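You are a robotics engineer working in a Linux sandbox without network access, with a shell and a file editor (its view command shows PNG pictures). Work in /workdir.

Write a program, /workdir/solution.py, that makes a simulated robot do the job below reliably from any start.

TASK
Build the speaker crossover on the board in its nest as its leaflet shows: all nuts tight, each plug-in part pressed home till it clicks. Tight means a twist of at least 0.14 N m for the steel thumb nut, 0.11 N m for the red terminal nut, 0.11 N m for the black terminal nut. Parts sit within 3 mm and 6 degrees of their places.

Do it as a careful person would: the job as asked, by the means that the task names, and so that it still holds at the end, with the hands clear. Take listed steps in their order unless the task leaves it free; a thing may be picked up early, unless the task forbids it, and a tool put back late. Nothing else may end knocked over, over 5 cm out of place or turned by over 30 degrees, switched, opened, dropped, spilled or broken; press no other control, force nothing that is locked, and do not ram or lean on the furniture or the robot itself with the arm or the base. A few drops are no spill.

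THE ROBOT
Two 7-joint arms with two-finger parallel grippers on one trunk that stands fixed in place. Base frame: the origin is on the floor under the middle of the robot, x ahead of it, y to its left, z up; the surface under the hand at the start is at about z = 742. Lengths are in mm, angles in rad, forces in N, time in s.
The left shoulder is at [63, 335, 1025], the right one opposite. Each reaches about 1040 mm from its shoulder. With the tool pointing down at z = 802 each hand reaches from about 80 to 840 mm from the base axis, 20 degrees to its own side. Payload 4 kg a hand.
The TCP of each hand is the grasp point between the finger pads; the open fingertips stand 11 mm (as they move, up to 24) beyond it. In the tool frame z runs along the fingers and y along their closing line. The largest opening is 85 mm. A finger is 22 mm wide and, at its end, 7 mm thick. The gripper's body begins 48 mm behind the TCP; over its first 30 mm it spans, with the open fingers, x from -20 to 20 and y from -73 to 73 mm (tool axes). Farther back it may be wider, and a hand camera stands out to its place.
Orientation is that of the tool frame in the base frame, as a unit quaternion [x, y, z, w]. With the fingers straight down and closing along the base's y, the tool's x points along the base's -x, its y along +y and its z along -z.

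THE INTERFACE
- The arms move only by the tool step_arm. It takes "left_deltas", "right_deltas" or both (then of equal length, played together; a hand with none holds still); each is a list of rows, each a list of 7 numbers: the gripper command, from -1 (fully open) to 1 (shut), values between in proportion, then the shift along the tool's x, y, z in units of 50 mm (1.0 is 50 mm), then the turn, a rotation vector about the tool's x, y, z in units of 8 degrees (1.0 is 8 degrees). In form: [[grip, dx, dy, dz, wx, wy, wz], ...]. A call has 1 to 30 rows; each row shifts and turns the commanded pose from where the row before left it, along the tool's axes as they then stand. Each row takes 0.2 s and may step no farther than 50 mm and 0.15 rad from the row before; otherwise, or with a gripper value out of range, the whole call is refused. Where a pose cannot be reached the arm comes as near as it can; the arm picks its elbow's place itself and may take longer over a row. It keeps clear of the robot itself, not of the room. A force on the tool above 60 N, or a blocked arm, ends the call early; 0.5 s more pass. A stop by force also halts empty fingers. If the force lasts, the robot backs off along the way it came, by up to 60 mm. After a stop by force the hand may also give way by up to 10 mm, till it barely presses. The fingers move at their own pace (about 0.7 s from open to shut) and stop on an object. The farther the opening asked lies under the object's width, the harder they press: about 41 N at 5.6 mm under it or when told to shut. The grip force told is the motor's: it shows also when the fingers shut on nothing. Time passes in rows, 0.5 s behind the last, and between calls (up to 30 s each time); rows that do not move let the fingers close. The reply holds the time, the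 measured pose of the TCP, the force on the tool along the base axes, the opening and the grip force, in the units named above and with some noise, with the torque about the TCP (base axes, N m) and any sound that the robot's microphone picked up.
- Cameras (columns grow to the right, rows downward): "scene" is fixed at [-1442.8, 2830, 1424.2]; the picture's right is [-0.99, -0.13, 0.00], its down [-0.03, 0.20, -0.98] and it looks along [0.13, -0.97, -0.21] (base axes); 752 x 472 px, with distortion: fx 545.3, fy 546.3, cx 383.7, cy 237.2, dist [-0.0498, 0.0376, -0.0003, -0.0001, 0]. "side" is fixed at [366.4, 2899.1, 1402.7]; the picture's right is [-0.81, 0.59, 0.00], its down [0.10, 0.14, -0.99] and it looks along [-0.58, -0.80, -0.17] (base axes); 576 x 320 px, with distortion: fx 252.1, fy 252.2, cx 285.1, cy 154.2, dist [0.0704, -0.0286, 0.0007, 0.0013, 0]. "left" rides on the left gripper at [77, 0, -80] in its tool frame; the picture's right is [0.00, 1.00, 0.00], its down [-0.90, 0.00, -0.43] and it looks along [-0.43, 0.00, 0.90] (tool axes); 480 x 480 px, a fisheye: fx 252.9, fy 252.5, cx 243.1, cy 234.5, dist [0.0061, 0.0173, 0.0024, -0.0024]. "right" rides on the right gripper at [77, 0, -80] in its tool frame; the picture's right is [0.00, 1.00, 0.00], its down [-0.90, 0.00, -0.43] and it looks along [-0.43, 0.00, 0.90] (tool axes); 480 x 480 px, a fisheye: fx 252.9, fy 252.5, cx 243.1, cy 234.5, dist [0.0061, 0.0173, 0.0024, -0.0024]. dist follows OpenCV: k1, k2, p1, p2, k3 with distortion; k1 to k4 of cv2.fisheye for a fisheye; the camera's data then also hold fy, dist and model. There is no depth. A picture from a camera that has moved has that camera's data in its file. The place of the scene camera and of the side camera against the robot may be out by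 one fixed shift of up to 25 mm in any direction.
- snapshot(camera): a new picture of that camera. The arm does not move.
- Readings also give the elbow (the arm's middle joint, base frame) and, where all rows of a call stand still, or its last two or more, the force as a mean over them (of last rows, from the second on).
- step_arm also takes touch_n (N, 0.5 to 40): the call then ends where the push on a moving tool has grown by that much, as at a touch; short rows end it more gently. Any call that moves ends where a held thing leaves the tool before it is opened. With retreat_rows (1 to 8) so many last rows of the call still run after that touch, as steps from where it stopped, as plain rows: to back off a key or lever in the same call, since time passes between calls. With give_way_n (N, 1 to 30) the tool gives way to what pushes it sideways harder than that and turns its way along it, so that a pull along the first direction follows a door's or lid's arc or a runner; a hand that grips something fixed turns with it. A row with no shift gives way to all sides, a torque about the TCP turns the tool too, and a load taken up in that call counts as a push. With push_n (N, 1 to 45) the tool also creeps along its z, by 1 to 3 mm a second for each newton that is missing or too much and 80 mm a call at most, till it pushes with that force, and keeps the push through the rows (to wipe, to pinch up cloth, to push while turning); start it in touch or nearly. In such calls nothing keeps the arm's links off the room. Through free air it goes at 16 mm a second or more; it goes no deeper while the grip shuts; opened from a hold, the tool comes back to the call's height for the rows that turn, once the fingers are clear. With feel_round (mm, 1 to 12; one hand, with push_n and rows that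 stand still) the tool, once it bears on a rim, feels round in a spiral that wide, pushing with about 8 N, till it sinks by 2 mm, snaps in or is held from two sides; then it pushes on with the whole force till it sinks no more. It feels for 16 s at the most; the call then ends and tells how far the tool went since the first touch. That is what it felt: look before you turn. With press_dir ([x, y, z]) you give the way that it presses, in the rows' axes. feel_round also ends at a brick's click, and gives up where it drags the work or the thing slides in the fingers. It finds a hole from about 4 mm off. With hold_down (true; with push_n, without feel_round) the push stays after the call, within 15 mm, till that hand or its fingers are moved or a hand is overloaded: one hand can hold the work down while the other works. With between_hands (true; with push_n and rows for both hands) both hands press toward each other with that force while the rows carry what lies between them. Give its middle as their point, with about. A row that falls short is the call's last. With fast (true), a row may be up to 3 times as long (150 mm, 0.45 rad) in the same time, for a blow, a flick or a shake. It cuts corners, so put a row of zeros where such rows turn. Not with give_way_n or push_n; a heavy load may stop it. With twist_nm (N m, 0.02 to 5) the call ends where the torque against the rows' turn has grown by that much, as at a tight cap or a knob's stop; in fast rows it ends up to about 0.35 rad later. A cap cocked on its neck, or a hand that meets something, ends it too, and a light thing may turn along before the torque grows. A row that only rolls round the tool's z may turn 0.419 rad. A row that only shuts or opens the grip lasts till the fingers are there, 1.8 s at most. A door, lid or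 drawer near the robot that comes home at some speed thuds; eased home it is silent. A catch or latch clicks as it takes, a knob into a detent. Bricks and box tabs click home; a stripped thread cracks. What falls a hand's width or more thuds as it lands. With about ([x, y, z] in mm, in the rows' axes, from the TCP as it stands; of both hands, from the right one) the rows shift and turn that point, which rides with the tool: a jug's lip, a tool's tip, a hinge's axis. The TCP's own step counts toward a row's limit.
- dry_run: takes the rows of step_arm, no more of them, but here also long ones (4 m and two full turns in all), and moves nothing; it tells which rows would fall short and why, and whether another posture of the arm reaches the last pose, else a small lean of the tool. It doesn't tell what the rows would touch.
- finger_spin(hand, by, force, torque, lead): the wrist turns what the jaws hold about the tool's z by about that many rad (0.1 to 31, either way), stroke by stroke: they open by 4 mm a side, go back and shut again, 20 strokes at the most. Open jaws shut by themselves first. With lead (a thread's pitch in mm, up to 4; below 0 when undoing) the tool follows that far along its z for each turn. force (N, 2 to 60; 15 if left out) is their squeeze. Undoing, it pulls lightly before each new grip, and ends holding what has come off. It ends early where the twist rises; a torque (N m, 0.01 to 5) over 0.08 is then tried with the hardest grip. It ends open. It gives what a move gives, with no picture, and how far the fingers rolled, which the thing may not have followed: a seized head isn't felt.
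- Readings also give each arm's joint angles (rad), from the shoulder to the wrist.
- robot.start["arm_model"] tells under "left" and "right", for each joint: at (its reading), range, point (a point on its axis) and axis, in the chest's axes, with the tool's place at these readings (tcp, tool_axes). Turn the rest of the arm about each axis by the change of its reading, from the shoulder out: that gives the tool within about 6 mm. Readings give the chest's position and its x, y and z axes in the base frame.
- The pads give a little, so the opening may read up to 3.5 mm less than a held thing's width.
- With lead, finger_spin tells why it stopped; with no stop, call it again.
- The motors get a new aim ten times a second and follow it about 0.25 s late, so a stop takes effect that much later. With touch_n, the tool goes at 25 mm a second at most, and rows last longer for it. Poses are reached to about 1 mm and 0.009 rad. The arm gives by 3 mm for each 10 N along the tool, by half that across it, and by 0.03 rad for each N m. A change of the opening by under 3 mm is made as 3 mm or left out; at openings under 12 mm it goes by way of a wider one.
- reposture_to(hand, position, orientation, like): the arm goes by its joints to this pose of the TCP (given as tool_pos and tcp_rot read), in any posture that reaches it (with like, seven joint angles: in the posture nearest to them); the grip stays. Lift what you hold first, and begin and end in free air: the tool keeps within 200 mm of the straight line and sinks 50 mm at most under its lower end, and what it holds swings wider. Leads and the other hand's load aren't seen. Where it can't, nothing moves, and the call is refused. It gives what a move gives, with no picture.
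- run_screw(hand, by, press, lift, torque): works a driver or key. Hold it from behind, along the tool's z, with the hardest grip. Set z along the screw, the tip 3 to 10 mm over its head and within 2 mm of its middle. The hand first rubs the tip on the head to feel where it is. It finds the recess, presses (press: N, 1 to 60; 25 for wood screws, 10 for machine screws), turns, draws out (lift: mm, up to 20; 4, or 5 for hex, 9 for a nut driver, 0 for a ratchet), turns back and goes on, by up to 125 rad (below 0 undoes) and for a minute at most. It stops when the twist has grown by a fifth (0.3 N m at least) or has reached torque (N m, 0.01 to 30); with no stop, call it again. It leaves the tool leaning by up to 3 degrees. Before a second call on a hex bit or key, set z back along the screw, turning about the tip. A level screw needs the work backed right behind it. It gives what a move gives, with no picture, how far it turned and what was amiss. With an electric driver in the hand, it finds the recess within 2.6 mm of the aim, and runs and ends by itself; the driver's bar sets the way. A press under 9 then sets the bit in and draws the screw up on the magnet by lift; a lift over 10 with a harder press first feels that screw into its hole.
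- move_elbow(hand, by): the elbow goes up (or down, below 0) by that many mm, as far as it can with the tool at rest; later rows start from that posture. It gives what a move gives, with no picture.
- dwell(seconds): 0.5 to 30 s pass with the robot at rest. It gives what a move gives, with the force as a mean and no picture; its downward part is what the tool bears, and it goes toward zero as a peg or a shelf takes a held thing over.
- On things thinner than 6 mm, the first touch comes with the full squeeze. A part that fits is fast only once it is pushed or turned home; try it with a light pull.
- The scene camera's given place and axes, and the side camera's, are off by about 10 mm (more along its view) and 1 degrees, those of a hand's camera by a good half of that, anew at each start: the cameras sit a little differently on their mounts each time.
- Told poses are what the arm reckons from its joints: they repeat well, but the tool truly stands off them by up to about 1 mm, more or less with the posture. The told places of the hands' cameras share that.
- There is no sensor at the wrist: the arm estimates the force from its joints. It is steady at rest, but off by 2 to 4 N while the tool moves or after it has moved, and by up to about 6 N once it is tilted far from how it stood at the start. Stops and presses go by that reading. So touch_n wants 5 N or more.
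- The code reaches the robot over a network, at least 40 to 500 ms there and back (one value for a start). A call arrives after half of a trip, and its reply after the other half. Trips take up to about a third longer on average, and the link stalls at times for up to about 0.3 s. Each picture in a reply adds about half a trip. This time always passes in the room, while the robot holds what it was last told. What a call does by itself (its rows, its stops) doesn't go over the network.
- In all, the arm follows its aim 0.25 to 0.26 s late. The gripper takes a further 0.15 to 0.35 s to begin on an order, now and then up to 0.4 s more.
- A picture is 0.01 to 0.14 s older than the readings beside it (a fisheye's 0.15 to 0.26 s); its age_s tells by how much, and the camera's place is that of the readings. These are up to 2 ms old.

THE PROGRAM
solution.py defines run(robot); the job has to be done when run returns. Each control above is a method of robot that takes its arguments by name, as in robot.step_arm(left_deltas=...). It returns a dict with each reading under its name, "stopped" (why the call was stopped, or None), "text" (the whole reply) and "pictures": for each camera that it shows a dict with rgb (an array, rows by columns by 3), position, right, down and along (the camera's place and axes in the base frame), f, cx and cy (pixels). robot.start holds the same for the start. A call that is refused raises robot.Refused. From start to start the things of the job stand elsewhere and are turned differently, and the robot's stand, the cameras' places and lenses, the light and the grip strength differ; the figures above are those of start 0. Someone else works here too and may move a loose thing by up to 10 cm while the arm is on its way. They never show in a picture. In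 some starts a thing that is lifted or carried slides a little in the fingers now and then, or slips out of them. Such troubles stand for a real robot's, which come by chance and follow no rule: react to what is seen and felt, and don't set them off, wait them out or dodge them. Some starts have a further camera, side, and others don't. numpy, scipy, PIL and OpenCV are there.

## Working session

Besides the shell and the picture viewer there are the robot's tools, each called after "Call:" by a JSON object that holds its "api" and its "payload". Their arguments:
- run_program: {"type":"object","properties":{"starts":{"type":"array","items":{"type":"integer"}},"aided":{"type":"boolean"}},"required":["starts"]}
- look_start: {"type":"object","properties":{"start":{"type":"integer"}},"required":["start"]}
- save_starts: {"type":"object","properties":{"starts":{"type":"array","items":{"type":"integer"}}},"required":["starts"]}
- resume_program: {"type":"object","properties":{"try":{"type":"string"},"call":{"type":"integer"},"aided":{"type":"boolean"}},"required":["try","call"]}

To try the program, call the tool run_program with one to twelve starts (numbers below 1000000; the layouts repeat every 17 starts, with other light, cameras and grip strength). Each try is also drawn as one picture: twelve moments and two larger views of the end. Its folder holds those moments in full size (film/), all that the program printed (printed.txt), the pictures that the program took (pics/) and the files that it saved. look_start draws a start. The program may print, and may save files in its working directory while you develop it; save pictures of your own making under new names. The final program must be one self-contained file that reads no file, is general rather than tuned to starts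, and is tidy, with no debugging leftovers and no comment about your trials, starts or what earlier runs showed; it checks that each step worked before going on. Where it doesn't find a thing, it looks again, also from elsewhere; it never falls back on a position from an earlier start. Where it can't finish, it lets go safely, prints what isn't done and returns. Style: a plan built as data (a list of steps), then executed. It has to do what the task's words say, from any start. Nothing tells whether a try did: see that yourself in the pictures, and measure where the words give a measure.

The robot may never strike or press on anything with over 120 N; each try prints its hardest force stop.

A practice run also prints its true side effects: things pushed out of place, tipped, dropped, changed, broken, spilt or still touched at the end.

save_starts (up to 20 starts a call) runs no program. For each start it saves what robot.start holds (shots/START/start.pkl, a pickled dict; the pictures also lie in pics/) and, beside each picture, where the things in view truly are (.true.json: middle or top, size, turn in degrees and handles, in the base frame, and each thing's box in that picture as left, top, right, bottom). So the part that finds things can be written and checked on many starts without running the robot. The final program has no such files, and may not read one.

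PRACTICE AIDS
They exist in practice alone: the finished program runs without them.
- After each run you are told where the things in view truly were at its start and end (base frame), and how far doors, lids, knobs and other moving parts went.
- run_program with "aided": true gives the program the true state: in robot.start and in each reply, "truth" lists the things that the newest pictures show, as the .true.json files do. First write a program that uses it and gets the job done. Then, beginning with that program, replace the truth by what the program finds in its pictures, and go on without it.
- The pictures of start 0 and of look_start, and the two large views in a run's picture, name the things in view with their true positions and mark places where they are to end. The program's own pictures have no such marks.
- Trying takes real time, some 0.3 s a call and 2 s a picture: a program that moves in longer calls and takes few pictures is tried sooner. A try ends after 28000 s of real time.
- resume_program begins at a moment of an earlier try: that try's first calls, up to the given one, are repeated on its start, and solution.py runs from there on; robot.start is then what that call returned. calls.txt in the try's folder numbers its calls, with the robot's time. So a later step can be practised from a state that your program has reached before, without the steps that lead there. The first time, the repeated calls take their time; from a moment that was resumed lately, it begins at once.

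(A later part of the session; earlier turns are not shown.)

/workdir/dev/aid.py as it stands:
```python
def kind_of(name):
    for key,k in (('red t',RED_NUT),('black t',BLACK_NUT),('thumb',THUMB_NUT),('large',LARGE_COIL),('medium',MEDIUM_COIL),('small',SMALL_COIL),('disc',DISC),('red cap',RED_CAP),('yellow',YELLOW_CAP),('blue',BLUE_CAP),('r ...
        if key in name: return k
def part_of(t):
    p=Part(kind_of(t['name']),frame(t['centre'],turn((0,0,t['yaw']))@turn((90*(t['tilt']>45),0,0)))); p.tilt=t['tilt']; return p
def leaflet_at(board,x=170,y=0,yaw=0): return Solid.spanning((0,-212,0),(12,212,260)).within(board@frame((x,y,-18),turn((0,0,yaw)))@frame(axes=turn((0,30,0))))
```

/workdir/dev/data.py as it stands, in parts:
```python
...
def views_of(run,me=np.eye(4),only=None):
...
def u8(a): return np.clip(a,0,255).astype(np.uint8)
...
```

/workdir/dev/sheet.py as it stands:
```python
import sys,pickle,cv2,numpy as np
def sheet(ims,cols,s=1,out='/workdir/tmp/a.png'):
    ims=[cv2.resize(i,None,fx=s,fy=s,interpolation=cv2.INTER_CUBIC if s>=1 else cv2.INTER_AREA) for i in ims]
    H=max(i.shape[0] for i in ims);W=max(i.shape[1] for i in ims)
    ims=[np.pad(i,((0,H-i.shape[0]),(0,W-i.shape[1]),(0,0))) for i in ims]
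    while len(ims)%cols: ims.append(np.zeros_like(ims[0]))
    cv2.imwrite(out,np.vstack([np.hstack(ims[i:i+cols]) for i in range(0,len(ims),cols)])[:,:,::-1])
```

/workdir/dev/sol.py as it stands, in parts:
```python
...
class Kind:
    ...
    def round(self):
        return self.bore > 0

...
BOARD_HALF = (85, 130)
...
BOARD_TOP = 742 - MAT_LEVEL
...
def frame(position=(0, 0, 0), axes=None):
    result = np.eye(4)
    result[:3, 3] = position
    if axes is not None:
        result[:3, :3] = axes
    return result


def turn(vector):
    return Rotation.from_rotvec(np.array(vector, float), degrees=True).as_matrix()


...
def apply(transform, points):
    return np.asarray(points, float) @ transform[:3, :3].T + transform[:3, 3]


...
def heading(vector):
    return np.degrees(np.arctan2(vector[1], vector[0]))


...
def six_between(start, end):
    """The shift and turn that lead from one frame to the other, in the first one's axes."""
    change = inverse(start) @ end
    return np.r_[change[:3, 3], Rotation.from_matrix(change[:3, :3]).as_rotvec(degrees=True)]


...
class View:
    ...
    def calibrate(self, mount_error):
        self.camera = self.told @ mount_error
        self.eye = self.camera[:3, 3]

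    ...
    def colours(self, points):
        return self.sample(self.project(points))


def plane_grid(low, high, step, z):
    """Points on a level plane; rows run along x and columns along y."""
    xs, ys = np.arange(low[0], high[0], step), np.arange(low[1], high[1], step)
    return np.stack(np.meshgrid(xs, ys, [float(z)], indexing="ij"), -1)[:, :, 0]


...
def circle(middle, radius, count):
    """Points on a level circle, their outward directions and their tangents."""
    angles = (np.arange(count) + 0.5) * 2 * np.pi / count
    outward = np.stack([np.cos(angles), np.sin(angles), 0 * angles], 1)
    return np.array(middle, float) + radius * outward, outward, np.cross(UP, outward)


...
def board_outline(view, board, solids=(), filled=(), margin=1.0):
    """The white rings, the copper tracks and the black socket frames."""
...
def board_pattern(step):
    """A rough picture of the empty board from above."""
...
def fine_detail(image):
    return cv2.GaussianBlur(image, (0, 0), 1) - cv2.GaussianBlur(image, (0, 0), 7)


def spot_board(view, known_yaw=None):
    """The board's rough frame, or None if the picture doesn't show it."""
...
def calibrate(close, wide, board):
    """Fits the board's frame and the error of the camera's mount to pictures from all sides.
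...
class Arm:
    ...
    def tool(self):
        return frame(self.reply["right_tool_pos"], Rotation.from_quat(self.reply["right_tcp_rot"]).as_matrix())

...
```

Call:
{"api": "run_program", "payload": {"starts": [534,535,536,537,538,539,540,541,542,543,544,545], "aided": true}}

```text
start 534: the program ran to its end; ended at 9880 s after 4240 calls; force stops 0; side effects: none; picture: runs/013_start534/film.png
truly, at the start (base frame, mm): large copper coil middle [415.0, -440.0, 753.0], turned 167.0 degrees; white clamp disc middle [466.0, -195.0, 744.0], turned -93.0 degrees; medium copper coil middle [602.0, -265.0, 753.0], turned 35.0 degrees; white clamp disc middle [409.0, -278.0, 744.0], turned -27.0 degrees; white clamp disc middle [773.0, -443.0, 746.0], turned -27.0 degrees; red terminal nut middle [543.0, -843.0, 751.0], turned 36.0 degrees; black terminal nut middle [815.0, -741.0, 751.0], turned -1.0 degrees; steel thumb nut middle [792.0, -335.0, 749.0], turned 117.0 degrees; steel thumb nut middle [745.0, -158.0, 749.0], turned 24.0 degrees; steel thumb nut middle [521.0, -286.0, 749.0], turned 114.0 degrees; red capacitor middle [652.0, -858.0, 752.0], turned 165.0 degrees; yellow capacitor middle [437.0, -726.0, 749.0], turned 147.0 degrees; blue capacitor middle [518.0, -737.0, 749.0], turned 34.0 degrees; blue capacitor middle [519.0, -674.0, 749.0], turned -100.0 degrees; white resistor middle [375.0, -560.0, 746.0], turned 9.0 degrees; white resistor middle [392.0, -646.0, 746.0], turned -13.0 degrees
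truly, at the end (base frame, mm): large copper coil middle [667.0, -401.0, 773.0], turned 167.0 degrees; white clamp disc middle [667.0, -401.0, 790.0], turned -94.0 degrees; medium copper coil middle [667.0, -486.0, 771.0], turned 33.0 degrees; white clamp disc middle [666.0, -486.0, 786.0], turned -27.0 degrees; small copper coil middle [667.0, -566.0, 769.0], turned 127.0 degrees; white clamp disc middle [667.0, -565.0, 782.0], turned -23.0 degrees; red terminal nut middle [557.0, -373.0, 781.0], turned 39.0 degrees; black terminal nut middle [557.0, -413.0, 781.0], turned 5.0 degrees; steel thumb nut middle [667.0, -485.0, 797.0], turned 107.0 degrees; steel thumb nut middle [574.0, -386.0, 767.0], turned 12.0 degrees; steel thumb nut middle [667.0, -400.0, 801.0], turned 109.0 degrees; red capacitor middle [605.0, -393.0, 776.0], turned -90.0 degrees; yellow capacitor middle [605.0, -457.0, 773.0], turned 90.0 degrees; blue capacitor middle [605.0, -577.0, 771.0], turned 90.0 degrees; blue capacitor middle [605.0, -519.0, 771.0], turned -90.0 degrees; white resistor middle [557.0, -483.0, 777.0], turned -90.0 degrees
FAILED 10 the steel thumb nut is not to be found
failed [10]

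start 535: the program ran to its end; ended at 8028 s after 3645 calls; force stops 0; side effects: none; picture: runs/013_start535/film.png
truly, at the start (base frame, mm): large copper coil middle [383.0, -297.0, 753.0], turned 70.0 degrees; white clamp disc middle [476.0, -267.0, 746.0], turned -111.0 degrees; medium copper coil middle [820.0, -192.0, 753.0], turned 152.0 degrees; white clamp disc middle [673.0, -232.0, 746.0], turned 15.0 degrees; small copper coil middle [712.0, -364.0, 751.0], turned -88.0 degrees; white clamp disc middle [693.0, -123.0, 746.0], turned -173.0 degrees; red terminal nut middle [423.0, -453.0, 749.0], turned 67.0 degrees; black terminal nut middle [490.0, -705.0, 751.0], turned 78.0 degrees; steel thumb nut middle [360.0, -102.0, 747.0], turned 124.0 degrees; steel thumb nut middle [438.0, -131.0, 747.0], turned 124.0 degrees; steel thumb nut middle [533.0, -230.0, 749.0], turned 106.0 degrees; red capacitor middle [733.0, -604.0, 753.0], turned -30.0 degrees; yellow capacitor middle [720.0, -664.0, 751.0], turned -36.0 degrees; blue capacitor middle [585.0, -732.0, 749.0], turned -41.0 degrees; blue capacitor middle [662.0, -770.0, 749.0], turned 163.0 degrees; white resistor middle [400.0, -709.0, 746.0], turned 37.0 degrees
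truly, at the end (base frame, mm): large copper coil middle [617.0, -350.0, 773.0], turned 69.0 degrees; white clamp disc middle [617.0, -350.0, 790.0], turned -71.0 degrees; medium copper coil middle [617.0, -436.0, 771.0], turned 160.0 degrees; white clamp disc middle [617.0, -436.0, 786.0], turned 14.0 degrees; small copper coil middle [616.0, -515.0, 769.0], turned -89.0 degrees; white clamp disc middle [616.0, -515.0, 782.0], turned -175.0 degrees; red terminal nut middle [507.0, -323.0, 781.0], turned 68.0 degrees; black terminal nut middle [507.0, -363.0, 781.0], turned 149.0 degrees; steel thumb nut middle [617.0, -350.0, 801.0], turned 116.0 degrees; steel thumb nut middle [616.0, -435.0, 797.0], turned 114.0 degrees; steel thumb nut middle [589.0, -310.0, 767.0], turned 93.0 degrees; red capacitor middle [555.0, -343.0, 775.0], turned -90.0 degrees; yellow capacitor middle [555.0, -407.0, 773.0], turned 90.0 degrees; blue capacitor middle [554.0, -527.0, 771.0], turned 90.0 degrees; blue capacitor middle [554.0, -469.0, 771.0], turned -90.0 degrees; white resistor middle [507.0, -400.0, 777.0], turned 90.0 degrees
FAILED 10 the steel thumb nut is not to be found
failed [10]

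start 536: the program ran to its end; ended at 103 s after 54 calls; force stops 0; side effects: none; picture: runs/013_start536/film.png
truly, at the start (base frame, mm): large copper coil middle [704.0, -188.0, 755.0], turned -104.0 degrees; white clamp disc middle [541.0, -141.0, 746.0], turned -83.0 degrees; medium copper coil middle [368.0, -473.0, 751.0], turned -134.0 degrees; white clamp disc middle [343.0, -108.0, 744.0], turned 27.0 degrees; small copper coil middle [723.0, -523.0, 751.0], turned -87.0 degrees; white clamp disc middle [391.0, -166.0, 744.0], turned -145.0 degrees; red terminal nut middle [397.0, -237.0, 749.0], turned -112.0 degrees; black terminal nut middle [733.0, -580.0, 751.0], turned 136.0 degrees; steel thumb nut middle [838.0, -158.0, 749.0], turned 71.0 degrees; steel thumb nut middle [459.0, -244.0, 749.0], turned 155.0 degrees; steel thumb nut middle [777.0, -182.0, 749.0], turned 37.0 degrees; red capacitor middle [388.0, -645.0, 751.0], turned 110.0 degrees; yellow capacitor middle [690.0, -765.0, 751.0], turned 34.0 degrees; blue capacitor middle [631.0, -708.0, 749.0], turned -27.0 degrees; blue capacitor middle [620.0, -758.0, 749.0], turned 8.0 degrees; white resistor middle [727.0, -639.0, 748.0], turned 45.0 degrees
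truly, at the end (base frame, mm): large copper coil middle [704.0, -188.0, 755.0], turned -104.0 degrees; white clamp disc middle [541.0, -141.0, 746.0], turned -83.0 degrees; medium copper coil middle [368.0, -473.0, 751.0], turned -134.0 degrees; white clamp disc middle [343.0, -108.0, 744.0], turned 27.0 degrees; small copper coil middle [723.0, -523.0, 751.0], turned -87.0 degrees; white clamp disc middle [391.0, -166.0, 744.0], turned -145.0 degrees; red terminal nut middle [397.0, -237.0, 749.0], turned -112.0 degrees; black terminal nut middle [733.0, -580.0, 751.0], turned 136.0 degrees; steel thumb nut middle [838.0, -158.0, 749.0], turned 71.0 degrees; steel thumb nut middle [459.0, -244.0, 749.0], turned 155.0 degrees; steel thumb nut middle [777.0, -182.0, 749.0], turned 37.0 degrees; red capacitor middle [388.0, -645.0, 751.0], turned 110.0 degrees; yellow capacitor middle [690.0, -765.0, 751.0], turned 34.0 degrees; blue capacitor middle [631.0, -708.0, 749.0], turned -27.0 degrees; blue capacitor middle [620.0, -758.0, 749.0], turned 8.0 degrees; white resistor middle [727.0, -639.0, 748.0], turned 45.0 degrees
CRASH Traceback (most recent call last):
  File "solution.py", line 1835, in run
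    b.get_ready()
    ~~~~~~~~~~~^^
  File "solution.py", line 1512, in get_ready
    raise Trouble("the board is not as the leaflet shows it")
<run_path>.Trouble: the board is not as the leaflet shows it

failed []

start 537: the program ran to its end; ended at 5703 s after 2457 calls; force stops 0; side effects: none; picture: runs/013_start537/film.png
truly, at the start (base frame, mm): large copper coil middle [726.0, -423.0, 755.0], turned 36.0 degrees; white clamp disc middle [429.0, -393.0, 744.0], turned 43.0 degrees; medium copper coil middle [680.0, -164.0, 753.0], turned -36.0 degrees; white clamp disc middle [374.0, -326.0, 744.0], turned 82.0 degrees; small copper coil middle [546.0, -114.0, 751.0], turned -1.0 degrees; white clamp disc middle [687.0, -89.0, 746.0], turned -104.0 degrees; red terminal nut middle [729.0, -767.0, 751.0], turned -39.0 degrees; black terminal nut middle [744.0, -581.0, 751.0], turned 37.0 degrees; steel thumb nut middle [518.0, -253.0, 749.0], turned -111.0 degrees; steel thumb nut middle [749.0, -326.0, 749.0], turned 156.0 degrees; steel thumb nut middle [344.0, -444.0, 747.0], turned -65.0 degrees; red capacitor middle [563.0, -667.0, 753.0], turned -57.0 degrees; yellow capacitor middle [683.0, -849.0, 749.0], turned -176.0 degrees; blue capacitor middle [395.0, -521.0, 747.0], turned -71.0 degrees; blue capacitor middle [457.0, -801.0, 749.0], turned 168.0 degrees; white resistor middle [529.0, -732.0, 748.0], turned -137.0 degrees
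truly, at the end (base frame, mm): large copper coil middle [617.0, -350.0, 773.0], turned 36.0 degrees; white clamp disc middle [616.0, -434.0, 786.0], turned 42.0 degrees; medium copper coil middle [616.0, -434.0, 771.0], turned -37.0 degrees; white clamp disc middle [615.0, -349.0, 790.0], turned 79.0 degrees; small copper coil middle [544.0, -585.0, 758.0], turned -69.0 degrees; white clamp disc middle [619.0, -80.0, 746.0], turned 164.0 degrees; red terminal nut middle [506.0, -323.0, 781.0], turned -33.0 degrees; black terminal nut middle [506.0, -363.0, 781.0], turned 43.0 degrees; steel thumb nut middle [548.0, -252.0, 749.0], turned -109.0 degrees; steel thumb nut middle [616.0, -350.0, 801.0], turned 108.0 degrees; steel thumb nut middle [616.0, -435.0, 797.0], turned -76.0 degrees; red capacitor middle [554.0, -343.0, 775.0], turned -90.0 degrees; yellow capacitor middle [554.0, -407.0, 773.0], turned 90.0 degrees; blue capacitor middle [554.0, -469.0, 771.0], turned -90.0 degrees; blue capacitor middle [554.0, -527.0, 771.0], turned -90.0 degrees; white resistor middle [506.0, -433.0, 777.0], turned 90.0 degrees
FAILED 4 the small coil is out of reach
failed [4]

start 538: the program ran to its end; ended at 3782 s after 1547 calls; force stops 0; side effects: none; picture: runs/013_start538/film.png
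truly, at the start (base frame, mm): large copper coil middle [517.0, -205.0, 755.0], turned 43.0 degrees; white clamp disc middle [411.0, -77.0, 744.0], turned 63.0 degrees; medium copper coil middle [671.0, -138.0, 753.0], turned -129.0 degrees; white clamp disc middle [701.0, -420.0, 746.0], turned 82.0 degrees; small copper coil middle [340.0, -209.0, 749.0], turned 170.0 degrees; white clamp disc middle [662.0, -258.0, 746.0], turned -150.0 degrees; red terminal nut middle [420.0, -405.0, 749.0], turned 9.0 degrees; black terminal nut middle [722.0, -493.0, 751.0], turned 107.0 degrees; steel thumb nut middle [741.0, -339.0, 749.0], turned 116.0 degrees; steel thumb nut middle [544.0, -126.0, 749.0], turned -4.0 degrees; steel thumb nut middle [437.0, -190.0, 747.0], turned 59.0 degrees; red capacitor middle [474.0, -788.0, 753.0], turned -86.0 degrees; yellow capacitor middle [423.0, -617.0, 749.0], turned -123.0 degrees; blue capacitor middle [552.0, -671.0, 749.0], turned -9.0 degrees; blue capacitor middle [669.0, -731.0, 749.0], turned 93.0 degrees; white resistor middle [422.0, -530.0, 746.0], turned -82.0 degrees
truly, at the end (base frame, mm): large copper coil middle [616.0, -349.0, 773.0], turned 46.0 degrees; white clamp disc middle [616.0, -350.0, 790.0], turned 62.0 degrees; medium copper coil middle [616.0, -434.0, 771.0], turned -127.0 degrees; white clamp disc middle [616.0, -515.0, 782.0], turned 81.0 degrees; small copper coil middle [616.0, -515.0, 769.0], turned -82.0 degrees; white clamp disc middle [615.0, -435.0, 786.0], turned 180.0 degrees; red terminal nut middle [506.0, -323.0, 781.0], turned 12.0 degrees; black terminal nut middle [506.0, -363.0, 781.0], turned 76.0 degrees; steel thumb nut middle [616.0, -515.0, 793.0], turned 149.0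 degrees; steel thumb nut middle [616.0, -350.0, 801.0], turned -16.0 degrees; steel thumb nut middle [616.0, -435.0, 797.0], turned 58.0 degrees; red capacitor middle [511.0, -175.0, 757.0], turned -26.0 degrees; yellow capacitor middle [554.0, -407.0, 773.0], turned 90.0 degrees; blue capacitor middle [529.0, -336.0, 773.0], turned -76.0 degrees; blue capacitor middle [385.0, -649.0, 747.0], turned -115.0 degrees; white resistor middle [422.0, -530.0, 746.0], turned -82.0 degrees
FAILED 11 the blue capacitor is out of reach
FAILED 12 the blue capacitor is out of reach
FAILED 14 there is no room for the hand at the red capacitor's place
failed [11, 12, 14]

start 539: the program ran to its end; ended at 4262 s after 1652 calls; force stops 0; side effects: none; picture: runs/013_start539/film.png
truly, at the start (base frame, mm): large copper coil middle [345.0, -296.0, 753.0], turned 139.0 degrees; white clamp disc middle [740.0, -320.0, 746.0], turned -49.0 degrees; medium copper coil middle [443.0, -237.0, 753.0], turned 30.0 degrees; white clamp disc middle [730.0, -223.0, 746.0], turned 18.0 degrees; small copper coil middle [518.0, -307.0, 751.0], turned -77.0 degrees; white clamp disc middle [664.0, -265.0, 746.0], turned 134.0 degrees; red terminal nut middle [720.0, -390.0, 751.0], turned 14.0 degrees; black terminal nut middle [622.0, -754.0, 751.0], turned -120.0 degrees; steel thumb nut middle [420.0, -404.0, 747.0], turned 95.0 degrees; steel thumb nut middle [611.0, -226.0, 749.0], turned 18.0 degrees; steel thumb nut middle [593.0, -286.0, 749.0], turned 156.0 degrees; red capacitor middle [476.0, -849.0, 753.0], turned -26.0 degrees; yellow capacitor middle [454.0, -695.0, 751.0], turned 24.0 degrees; blue capacitor middle [607.0, -692.0, 749.0], turned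 3.0 degrees; blue capacitor middle [384.0, -669.0, 747.0], turned -25.0 degrees; white resistor middle [609.0, -888.0, 746.0], turned -21.0 degrees
truly, at the end (base frame, mm): large copper coil middle [617.0, -400.0, 773.0], turned 122.0 degrees; white clamp disc middle [740.0, -320.0, 746.0], turned -49.0 degrees; medium copper coil middle [595.0, -339.0, 763.0], turned -32.0 degrees; white clamp disc middle [616.0, -400.0, 790.0], turned 19.0 degrees; small copper coil middle [617.0, -566.0, 769.0], turned -126.0 degrees; white clamp disc middle [617.0, -566.0, 782.0], turned 134.0 degrees; red terminal nut middle [507.0, -374.0, 781.0], turned 15.0 degrees; black terminal nut middle [507.0, -414.0, 781.0], turned -126.0 degrees; steel thumb nut middle [420.0, -404.0, 747.0], turned 95.0 degrees; steel thumb nut middle [617.0, -566.0, 793.0], turned 13.0 degrees; steel thumb nut middle [617.0, -401.0, 801.0], turned -162.0 degrees; red capacitor middle [555.0, -394.0, 775.0], turned -90.0 degrees; yellow capacitor middle [555.0, -458.0, 773.0], turned -90.0 degrees; blue capacitor middle [555.0, -520.0, 771.0], turned -90.0 degrees; blue capacitor middle [555.0, -578.0, 771.0], turned -90.0 degrees; white resistor middle [507.0, -484.0, 777.0], turned -90.0 degrees
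FAILED 3 the medium coil is out of reach
failed [3]

start 540: the program ran to its end; ended at 79 s after 54 calls; force stops 0; side effects: none; picture: runs/013_start540/film.png
truly, at the start (base frame, mm): large copper coil middle [466.0, -248.0, 753.0], turned 62.0 degrees; white clamp disc middle [770.0, -162.0, 746.0], turned 93.0 degrees; medium copper coil middle [793.0, -227.0, 753.0], turned -152.0 degrees; white clamp disc middle [737.0, -435.0, 746.0], turned -27.0 degrees; small copper coil middle [429.0, -396.0, 749.0], turned 73.0 degrees; white clamp disc middle [613.0, -263.0, 746.0], turned -75.0 degrees; red terminal nut middle [492.0, -717.0, 749.0], turned 101.0 degrees; black terminal nut middle [505.0, -833.0, 751.0], turned -107.0 degrees; steel thumb nut middle [776.0, -545.0, 749.0], turned 135.0 degrees; steel thumb nut middle [554.0, -207.0, 749.0], turned -18.0 degrees; steel thumb nut middle [696.0, -253.0, 749.0], turned 12.0 degrees; red capacitor middle [461.0, -485.0, 751.0], turned -18.0 degrees; yellow capacitor middle [568.0, -669.0, 751.0], turned 20.0 degrees; blue capacitor middle [652.0, -817.0, 749.0], turned 107.0 degrees; blue capacitor middle [504.0, -658.0, 749.0], turned -83.0 degrees; white resistor middle [639.0, -689.0, 748.0], turned -31.0 degrees
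truly, at the end (base frame, mm): large copper coil middle [466.0, -248.0, 753.0], turned 62.0 degrees; white clamp disc middle [770.0, -162.0, 746.0], turned 93.0 degrees; medium copper coil middle [793.0, -227.0, 753.0], turned -152.0 degrees; white clamp disc middle [737.0, -435.0, 746.0], turned -27.0 degrees; small copper coil middle [429.0, -396.0, 749.0], turned 73.0 degrees; white clamp disc middle [613.0, -263.0, 746.0], turned -75.0 degrees; red terminal nut middle [492.0, -717.0, 749.0], turned 101.0 degrees; black terminal nut middle [505.0, -833.0, 751.0], turned -107.0 degrees; steel thumb nut middle [776.0, -545.0, 749.0], turned 135.0 degrees; steel thumb nut middle [554.0, -207.0, 749.0], turned -18.0 degrees; steel thumb nut middle [696.0, -253.0, 749.0], turned 12.0 degrees; red capacitor middle [461.0, -485.0, 751.0], turned -18.0 degrees; yellow capacitor middle [568.0, -669.0, 751.0], turned 20.0 degrees; blue capacitor middle [652.0, -817.0, 749.0], turned 107.0 degrees; blue capacitor middle [504.0, -658.0, 749.0], turned -83.0 degrees; white resistor middle [639.0, -689.0, 748.0], turned -31.0 degrees
CRASH Traceback (most recent call last):
  File "solution.py", line 1835, in run
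    b.get_ready()
    ~~~~~~~~~~~^^
  File "solution.py", line 1512, in get_ready
    raise Trouble("the board is not as the leaflet shows it")
<run_path>.Trouble: the board is not as the leaflet shows it

failed []

start 541: the program ran to its end; ended at 3895 s after 1645 calls; force stops 0; side effects: none; picture: runs/013_start541/film.png
truly, at the start (base frame, mm): large copper coil middle [377.0, -344.0, 753.0], turned -111.0 degrees; white clamp disc middle [475.0, -229.0, 746.0], turned -126.0 degrees; medium copper coil middle [587.0, -207.0, 753.0], turned 31.0 degrees; white clamp disc middle [588.0, -142.0, 746.0], turned 136.0 degrees; small copper coil middle [832.0, -110.0, 751.0], turned -100.0 degrees; white clamp disc middle [668.0, -231.0, 746.0], turned 179.0 degrees; red terminal nut middle [614.0, -636.0, 751.0], turned -129.0 degrees; black terminal nut middle [566.0, -633.0, 751.0], turned 61.0 degrees; steel thumb nut middle [437.0, -35.0, 747.0], turned 32.0 degrees; steel thumb nut middle [739.0, -99.0, 749.0], turned -143.0 degrees; steel thumb nut middle [511.0, -134.0, 749.0], turned 73.0 degrees; red capacitor middle [377.0, -553.0, 751.0], turned 170.0 degrees; yellow capacitor middle [280.0, -609.0, 749.0], turned 139.0 degrees; blue capacitor middle [495.0, -749.0, 749.0], turned -140.0 degrees; blue capacitor middle [433.0, -527.0, 747.0], turned -176.0 degrees; white resistor middle [333.0, -710.0, 746.0], turned 106.0 degrees
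truly, at the end (base frame, mm): large copper coil middle [616.0, -350.0, 773.0], turned -108.0 degrees; white clamp disc middle [617.0, -349.0, 790.0], turned -125.0 degrees; medium copper coil middle [616.0, -434.0, 771.0], turned 32.0 degrees; white clamp disc middle [616.0, -514.0, 782.0], turned 137.0 degrees; small copper coil middle [616.0, -514.0, 769.0], turned -105.0 degrees; white clamp disc middle [616.0, -435.0, 786.0], turned 180.0 degrees; red terminal nut middle [506.0, -323.0, 781.0], turned -127.0 degrees; black terminal nut middle [506.0, -363.0, 781.0], turned 62.0 degrees; steel thumb nut middle [616.0, -435.0, 797.0], turned -1.0 degrees; steel thumb nut middle [616.0, -515.0, 793.0], turned -141.0 degrees; steel thumb nut middle [616.0, -350.0, 801.0], turned 61.0 degrees; red capacitor middle [554.0, -343.0, 775.0], turned -90.0 degrees; yellow capacitor middle [554.0, -407.0, 773.0], turned -90.0 degrees; blue capacitor middle [554.0, -527.0, 771.0], turned -90.0 degrees; blue capacitor middle [554.0, -469.0, 771.0], turned -90.0 degrees; white resistor middle [506.0, -400.0, 777.0], turned -90.0 degrees
failed []

start 542: the program ran to its end; ended at 4107 s after 1818 calls; force stops 0; side effects: none; picture: runs/013_start542/film.png
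truly, at the start (base frame, mm): large copper coil middle [459.0, -218.0, 755.0], turned -47.0 degrees; white clamp disc middle [430.0, -294.0, 744.0], turned 43.0 degrees; medium copper coil middle [686.0, -304.0, 753.0], turned -40.0 degrees; white clamp disc middle [447.0, -496.0, 746.0], turned -153.0 degrees; small copper coil middle [684.0, -198.0, 751.0], turned -75.0 degrees; red terminal nut middle [376.0, -727.0, 749.0], turned 41.0 degrees; black terminal nut middle [742.0, -461.0, 751.0], turned 10.0 degrees; steel thumb nut middle [748.0, -226.0, 749.0], turned -71.0 degrees; steel thumb nut middle [555.0, -290.0, 749.0], turned -77.0 degrees; steel thumb nut middle [737.0, -417.0, 749.0], turned 144.0 degrees; red capacitor middle [592.0, -724.0, 753.0], turned -125.0 degrees; yellow capacitor middle [498.0, -687.0, 751.0], turned 136.0 degrees; blue capacitor middle [392.0, -608.0, 747.0], turned -36.0 degrees; blue capacitor middle [569.0, -861.0, 748.0], turned -99.0 degrees; white resistor middle [738.0, -527.0, 748.0], turned 41.0 degrees; white resistor middle [715.0, -621.0, 748.0], turned -121.0 degrees
truly, at the end (base frame, mm): large copper coil middle [616.0, -400.0, 773.0], turned -44.0 degrees; white clamp disc middle [617.0, -484.0, 786.0], turned 43.0 degrees; medium copper coil middle [617.0, -484.0, 771.0], turned -41.0 degrees; white clamp disc middle [617.0, -565.0, 782.0], turned -164.0 degrees; small copper coil middle [616.0, -565.0, 769.0], turned -76.0 degrees; white clamp disc middle [617.0, -399.0, 790.0], turned 13.0 degrees; red terminal nut middle [507.0, -373.0, 781.0], turned 44.0 degrees; black terminal nut middle [507.0, -413.0, 781.0], turned 24.0 degrees; steel thumb nut middle [617.0, -400.0, 801.0], turned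 -77.0 degrees; steel thumb nut middle [617.0, -485.0, 797.0], turned -86.0 degrees; steel thumb nut middle [617.0, -565.0, 793.0], turned 154.0 degrees; red capacitor middle [555.0, -393.0, 775.0], turned 90.0 degrees; yellow capacitor middle [555.0, -457.0, 773.0], turned -90.0 degrees; blue capacitor middle [555.0, -519.0, 771.0], turned -90.0 degrees; blue capacitor middle [555.0, -577.0, 771.0], turned -90.0 degrees; white resistor middle [507.0, -450.0, 777.0], turned -90.0 degrees
failed []

start 543: the program ran to its end; ended at 4989 s after 2090 calls; force stops 0; side effects: none; picture: runs/013_start543/film.png
truly, at the start (base frame, mm): large copper coil middle [725.0, -362.0, 755.0], turned 62.0 degrees; white clamp disc middle [635.0, -241.0, 746.0], turned -30.0 degrees; medium copper coil middle [377.0, -457.0, 751.0], turned 57.0 degrees; white clamp disc middle [747.0, -134.0, 746.0], turned 115.0 degrees; small copper coil middle [548.0, -241.0, 751.0], turned -68.0 degrees; white clamp disc middle [371.0, -187.0, 744.0], turned -49.0 degrees; red terminal nut middle [521.0, -670.0, 751.0], turned -172.0 degrees; black terminal nut middle [359.0, -693.0, 749.0], turned 13.0 degrees; steel thumb nut middle [666.0, -136.0, 749.0], turned -35.0 degrees; steel thumb nut middle [675.0, -194.0, 749.0], turned 107.0 degrees; steel thumb nut middle [486.0, -213.0, 749.0], turned 51.0 degrees; red capacitor middle [412.0, -604.0, 751.0], turned 21.0 degrees; yellow capacitor middle [668.0, -669.0, 751.0], turned 71.0 degrees; blue capacitor middle [706.0, -529.0, 749.0], turned -15.0 degrees; blue capacitor middle [484.0, -725.0, 749.0], turned -65.0 degrees; white resistor middle [542.0, -609.0, 748.0], turned 12.0 degrees
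truly, at the end (base frame, mm): large copper coil middle [617.0, -350.0, 773.0], turned 63.0 degrees; white clamp disc middle [617.0, -435.0, 786.0], turned -31.0 degrees; medium copper coil middle [617.0, -434.0, 771.0], turned 56.0 degrees; white clamp disc middle [617.0, -350.0, 790.0], turned 120.0 degrees; small copper coil middle [617.0, -515.0, 769.0], turned -67.0 degrees; white clamp disc middle [616.0, -515.0, 782.0], turned -60.0 degrees; red terminal nut middle [506.0, -323.0, 781.0], turned -169.0 degrees; black terminal nut middle [387.0, -631.0, 750.0], turned -43.0 degrees; steel thumb nut middle [616.0, -350.0, 801.0], turned -46.0 degrees; steel thumb nut middle [616.0, -435.0, 797.0], turned 97.0 degrees; steel thumb nut middle [616.0, -515.0, 799.0], turned 27.0 degrees; red capacitor middle [409.0, -603.0, 751.0], turned 23.0 degrees; yellow capacitor middle [668.0, -669.0, 751.0], turned 71.0 degrees; blue capacitor middle [448.0, -602.0, 753.0], turned -100.0 degrees; blue capacitor middle [554.0, -527.0, 771.0], turned -90.0 degrees; white resistor middle [542.0, -609.0, 748.0], turned 12.0 degrees
FAILED 0 the black terminal nut is out of reach
FAILED 10 the steel thumb nut is not to be found
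FAILED 12 the blue capacitor is out of reach
failed [0, 10, 12]

start 544: the program ran to its end; ended at 4046 s after 1660 calls; force stops 0; side effects: none; picture: runs/013_start544/film.png
truly, at the start (base frame, mm): large copper coil middle [528.0, -178.0, 755.0], turned -149.0 degrees; white clamp disc middle [746.0, -264.0, 746.0], turned 53.0 degrees; medium copper coil middle [373.0, -458.0, 751.0], turned -56.0 degrees; white clamp disc middle [589.0, -258.0, 746.0], turned -65.0 degrees; small copper coil middle [718.0, -324.0, 751.0], turned -131.0 degrees; white clamp disc middle [648.0, -133.0, 746.0], turned 146.0 degrees; red terminal nut middle [405.0, -826.0, 749.0], turned -164.0 degrees; black terminal nut middle [439.0, -474.0, 749.0], turned 111.0 degrees; steel thumb nut middle [707.0, -483.0, 749.0], turned -105.0 degrees; steel thumb nut middle [338.0, -203.0, 747.0], turned 85.0 degrees; steel thumb nut middle [644.0, -211.0, 749.0], turned -107.0 degrees; red capacitor middle [492.0, -768.0, 753.0], turned 136.0 degrees; yellow capacitor middle [371.0, -763.0, 749.0], turned -121.0 degrees; blue capacitor middle [713.0, -568.0, 749.0], turned 95.0 degrees; blue capacitor middle [641.0, -690.0, 749.0], turned -133.0 degrees; white resistor middle [425.0, -293.0, 746.0], turned -168.0 degrees
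truly, at the end (base frame, mm): large copper coil middle [617.0, -350.0, 773.0], turned -149.0 degrees; white clamp disc middle [617.0, -350.0, 790.0], turned 53.0 degrees; medium copper coil middle [617.0, -435.0, 771.0], turned -57.0 degrees; white clamp disc middle [615.0, -434.0, 786.0], turned -105.0 degrees; small copper coil middle [616.0, -515.0, 769.0], turned -111.0 degrees; white clamp disc middle [616.0, -514.0, 782.0], turned -81.0 degrees; red terminal nut middle [506.0, -322.0, 781.0], turned 148.0 degrees; black terminal nut middle [506.0, -362.0, 781.0], turned 109.0 degrees; steel thumb nut middle [616.0, -349.0, 801.0], turned -113.0 degrees; steel thumb nut middle [616.0, -514.0, 793.0], turned -27.0 degrees; steel thumb nut middle [616.0, -434.0, 797.0], turned -117.0 degrees; red capacitor middle [554.0, -342.0, 775.0], turned -90.0 degrees; yellow capacitor middle [554.0, -406.0, 773.0], turned -90.0 degrees; blue capacitor middle [554.0, -468.0, 771.0], turned 90.0 degrees; blue capacitor middle [554.0, -526.0, 771.0], turned -90.0 degrees; white resistor middle [506.0, -432.0, 777.0], turned -90.0 degrees
failed []

start 545: the program ran to its end; ended at 6032 s after 2672 calls; force stops 0; side effects: none; picture: runs/013_start545/film.png
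truly, at the start (base frame, mm): large copper coil middle [396.0, -102.0, 753.0], turned -78.0 degrees; white clamp disc middle [367.0, -310.0, 744.0], turned -42.0 degrees; medium copper coil middle [580.0, -198.0, 753.0], turned -134.0 degrees; white clamp disc middle [657.0, -252.0, 746.0], turned 169.0 degrees; small copper coil middle [716.0, -482.0, 751.0], turned 150.0 degrees; white clamp disc middle [646.0, -105.0, 746.0], turned -46.0 degrees; red terminal nut middle [305.0, -762.0, 749.0], turned -160.0 degrees; black terminal nut middle [704.0, -613.0, 751.0], turned 0.0 degrees; steel thumb nut middle [715.0, -109.0, 749.0], turned 140.0 degrees; steel thumb nut middle [776.0, -100.0, 749.0], turned 159.0 degrees; steel thumb nut middle [524.0, -105.0, 749.0], turned -140.0 degrees; red capacitor middle [437.0, -379.0, 752.0], turned 91.0 degrees; yellow capacitor middle [499.0, -730.0, 751.0], turned -75.0 degrees; blue capacitor middle [538.0, -631.0, 749.0], turned 99.0 degrees; blue capacitor middle [633.0, -647.0, 749.0], turned 41.0 degrees; white resistor middle [434.0, -671.0, 746.0], turned 13.0 degrees
truly, at the end (base frame, mm): large copper coil middle [616.0, -349.0, 773.0], turned -144.0 degrees; white clamp disc middle [616.0, -349.0, 790.0], turned -42.0 degrees; medium copper coil middle [617.0, -435.0, 771.0], turned -134.0 degrees; white clamp disc middle [616.0, -435.0, 786.0], turned 169.0 degrees; small copper coil middle [617.0, -514.0, 769.0], turned 150.0 degrees; white clamp disc middle [617.0, -514.0, 782.0], turned -56.0 degrees; red terminal nut middle [507.0, -323.0, 781.0], turned -157.0 degrees; black terminal nut middle [507.0, -363.0, 781.0], turned -1.0 degrees; steel thumb nut middle [617.0, -350.0, 801.0], turned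 127.0 degrees; steel thumb nut middle [617.0, -515.0, 793.0], turned 147.0 degrees; steel thumb nut middle [617.0, -435.0, 797.0], turned -159.0 degrees; red capacitor middle [526.0, -193.0, 753.0], turned -138.0 degrees; yellow capacitor middle [555.0, -407.0, 773.0], turned 90.0 degrees; blue capacitor middle [530.0, -353.0, 774.0], turned 160.0 degrees; blue capacitor middle [555.0, -527.0, 771.0], turned 90.0 degrees; white resistor middle [507.0, -400.0, 777.0], turned -90.0 degrees
FAILED 12 the blue capacitor is out of reach
FAILED 14 there is no room for the hand at the red capacitor's place
failed [12, 14]
```

```bash
cd /workdir
for s in 534 535 537 538 539 541 542 543 544 545; do f=runs/013_start$s/trace.txt; echo "$s drops $(grep -c DROP $f) trouble $(grep -c TROUBLE $f) inspected $(grep -c inspected $f) lost $(grep -c '^   lost' $f) missed $(grep -c MISSED $f) refused $(grep -c '^   refused' $f) high $(grep -c 'high way' $f) leant $(grep -c -E 'leant|crack' $f) thud $(grep -c thud $f)"; done; grep -h TROUBLE runs/013_start*/trace.txt | sed -E 's/the (black|red|steel|large|medium|small|clamp|blue|yellow|white|pink|green|orange) [A-Za-z]+( nut| plug)?/X/' | cut -c1-120 | sort | uniq -c | sort -rn; grep -h '^   board' runs/013_start*/trace.txt
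```

```text
534 drops 17 trouble 24 inspected 104 lost 5 missed 1 refused 0 high 0 leant 0 thud 0
535 drops 17 trouble 26 inspected 84 lost 0 missed 1 refused 0 high 2 leant 0 thud 1
537 drops 22 trouble 30 inspected 25 lost 3 missed 1 refused 0 high 1 leant 0 thud 0
538 drops 8 trouble 28 inspected 16 lost 6 missed 0 refused 0 high 0 leant 0 thud 0
539 drops 9 trouble 16 inspected 11 lost 0 missed 0 refused 0 high 0 leant 0 thud 0
541 drops 8 trouble 11 inspected 10 lost 0 missed 2 refused 0 high 1 leant 0 thud 0
542 drops 9 trouble 9 inspected 16 lost 4 missed 0 refused 0 high 0 leant 0 thud 0
543 drops 4 trouble 26 inspected 52 lost 2 missed 0 refused 0 high 0 leant 0 thud 0
544 drops 10 trouble 10 inspected 12 lost 2 missed 0 refused 1 high 2 leant 0 thud 0
545 drops 24 trouble 41 inspected 34 lost 0 missed 0 refused 0 high 1 leant 0 thud 0
    134    TROUBLE X slipped out
     41    TROUBLE X is out of reach
     22    TROUBLE X is not to be found
     15    TROUBLE there is no room for the hand at X's place
      4    TROUBLE the arm did not get there ()
      3    TROUBLE X has slid in the fingers
      1    TROUBLE the arm did not get there (stopped in row 3 (right hand): the held thing left the tool; the commanded pose is
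      1    TROUBLE X does not go on
   board [ 619.85 -486.69  759.8 ] -0.09 0.9
   board [ 570.23 -435.54  759.88] -0.01 0.95
   board [ 562.22 -431.51  760.  ] 0.0 0.0
   board [ 570.18 -434.78  760.1 ] -0.03 0.94
   board [ 569.79 -434.63  759.9 ] -0.04 0.94
   board [ 569.9  -485.55  759.69] -0.03 0.93
   board [ 616.82 -485.77  760.  ] 0.0 0.0
   board [ 569.68 -434.88  760.15] -0.05 0.94
   board [ 569.85 -484.25  760.44] 0.01 0.95
   board [ 570.62 -434.78  760.38] -0.03 0.95
   board [ 569.59 -434.26  760.56] -0.0 0.94
   board [ 570.15 -434.33  759.89] 0.04 0.9
```

```bash
cd /workdir; cat > tmp/v4.py <<'E'
import sys;sys.path.insert(0,'/workdir/dev')
from data import *
ims=[]
for run in ('013_start536','013_start540'):
    V=views_of(run); b0=spot_board(V[0]); print(run,len(V),b0[:3,3],heading(b0[:,0]),[ (None if (r:=spot_board(v,heading(b0[:,0]))) is None else r[:2,3].round()) for v in V[1:8]])
    b,m,s=calibrate(V[1:8],V[8:],b0); print(b[:3,3],six_between(np.eye(4),m),s)
    ims+=[u8(v.rgb) for v in V[:4]]
sheet(ims,4,0.75)
E
python3 tmp/v4.py
```

```text
013_start536 17 [ 562.22 -431.51  760.  ] 0.0 [None, None, None, None, None, None, None]
[ 562.22 -431.51  760.  ] [0. 0. 0. 0. 0. 0.] 0.0
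013_start540 17 [ 616.82 -485.77  760.  ] 0.0 [None, None, None, None, None, None, None]
[ 616.82 -485.77  760.  ] [0. 0. 0. 0. 0. 0.] 0.0
```

View /workdir/tmp/a.png

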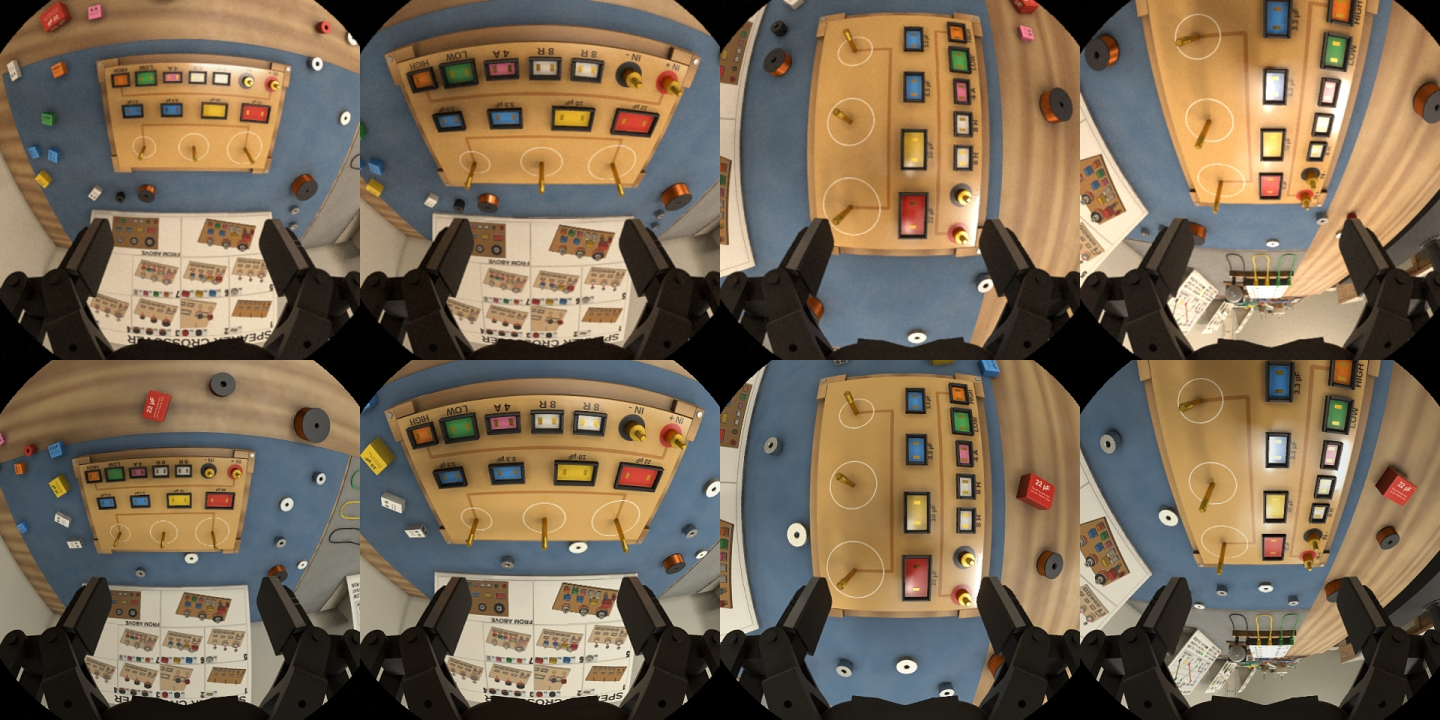

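```bash
cd /workdir; cat > tmp/v4.py <<'E'
import sys;sys.path.insert(0,'/workdir/dev')
from data import *
def scores(view,yaw,step=2.0):
    pattern = fine_detail(board_pattern(step)); grid = plane_grid((-400, -450), (400, 450), step, 0)
    plane = frame((*view.tool[:2, 3], BOARD_TOP), turn((0, 0, yaw)))
    s = cv2.matchTemplate(fine_detail(view.colours(apply(plane, grid))), pattern, cv2.TM_CCOEFF_NORMED)
    _, score, _, (column, row) = cv2.minMaxLoc(s); return round(score,2),apply(plane,grid[row, column] + (*BOARD_HALF, 0))[:2].round().tolist()
for run in ('013_start536','013_start540','013_start541'):
    V=views_of(run,only=[]); print(run,[scores(V[0],y) for y in (-3,0,3)]); print([scores(v,0) for v in V[1:8]])
    print([ (spot_board(v,0.0) is None) for v in V[1:8]], repr(heading(spot_board(V[0])[:,0])))
E
python3 tmp/v4.py
```

```text
013_start536 [(0.47, [563.0, -434.0]), (0.53, [562.0, -432.0]), (0.39, [563.0, -427.0])]
[(0.41, [562.0, -432.0]), (0.37, [562.0, -447.0]), (0.35, [562.0, -435.0]), (0.34, [569.0, -429.0]), (0.4, [568.0, -436.0]), (0.35, [569.0, -435.0]), (0.39, [569.0, -435.0])]
[True, True, True, True, True, True, True] np.float64(0.0)
013_start540 [(0.42, [615.0, -487.0]), (0.56, [617.0, -486.0]), (0.46, [615.0, -483.0])]
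[(0.42, [612.0, -483.0]), (0.32, [614.0, -498.0]), (0.39, [616.0, -489.0]), (0.33, [617.0, -478.0]), (0.39, [617.0, -484.0]), (0.36, [621.0, -483.0]), (0.42, [622.0, -483.0])]
[True, True, True, True, True, True, True] np.float64(0.0)
013_start541 [(0.52, [571.0, -442.0]), (0.7, [571.0, -439.0]), (0.55, [572.0, -439.0])]
[(0.66, [571.0, -438.0]), (0.61, [575.0, -436.0]), (0.62, [575.0, -435.0]), (0.6, [567.0, -436.0]), (0.57, [567.0, -437.0]), (0.65, [570.0, -431.0]), (0.7, [569.0, -431.0])]
[False, False, False, False, False, False, False] np.float64(0.0)
```

```bash
cd /workdir; cat > tmp/v5.py <<'E'
import sys;sys.path.insert(0,'/workdir/dev')
from data import *
ims=[]
for run,c in (('013_start536',(569,-435)),('013_start540',(620,-484)),('013_start541',(570,-435))):
    V=views_of(run,only=[]); v=V[7]; g=apply(frame((*c,760)),plane_grid((-100,-145),(100,145),0.5,0)); im=u8(v.colours(g)).copy()
    o=board_outline(v,frame((*c,760)))
    for p in o.points: cv2.circle(im,(int((p[1]+145)*2),int((p[0]+100)*2)),1,(0,255,0),-1)
    ims.append(im); print(v.focal,v.centre,v.lens)
sheet(ims,3,0.85)
E
python3 tmp/v5.py
```

```text
[252.9 252.5] [243.1 234.5] [-0.    0.    0.02  0.01  1.  ]
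[252.9 252.5] [243.1 234.5] [-0.    0.    0.02  0.01  1.  ]
[252.9 252.5] [243.1 234.5] [-0.    0.    0.02  0.01  1.  ]
```

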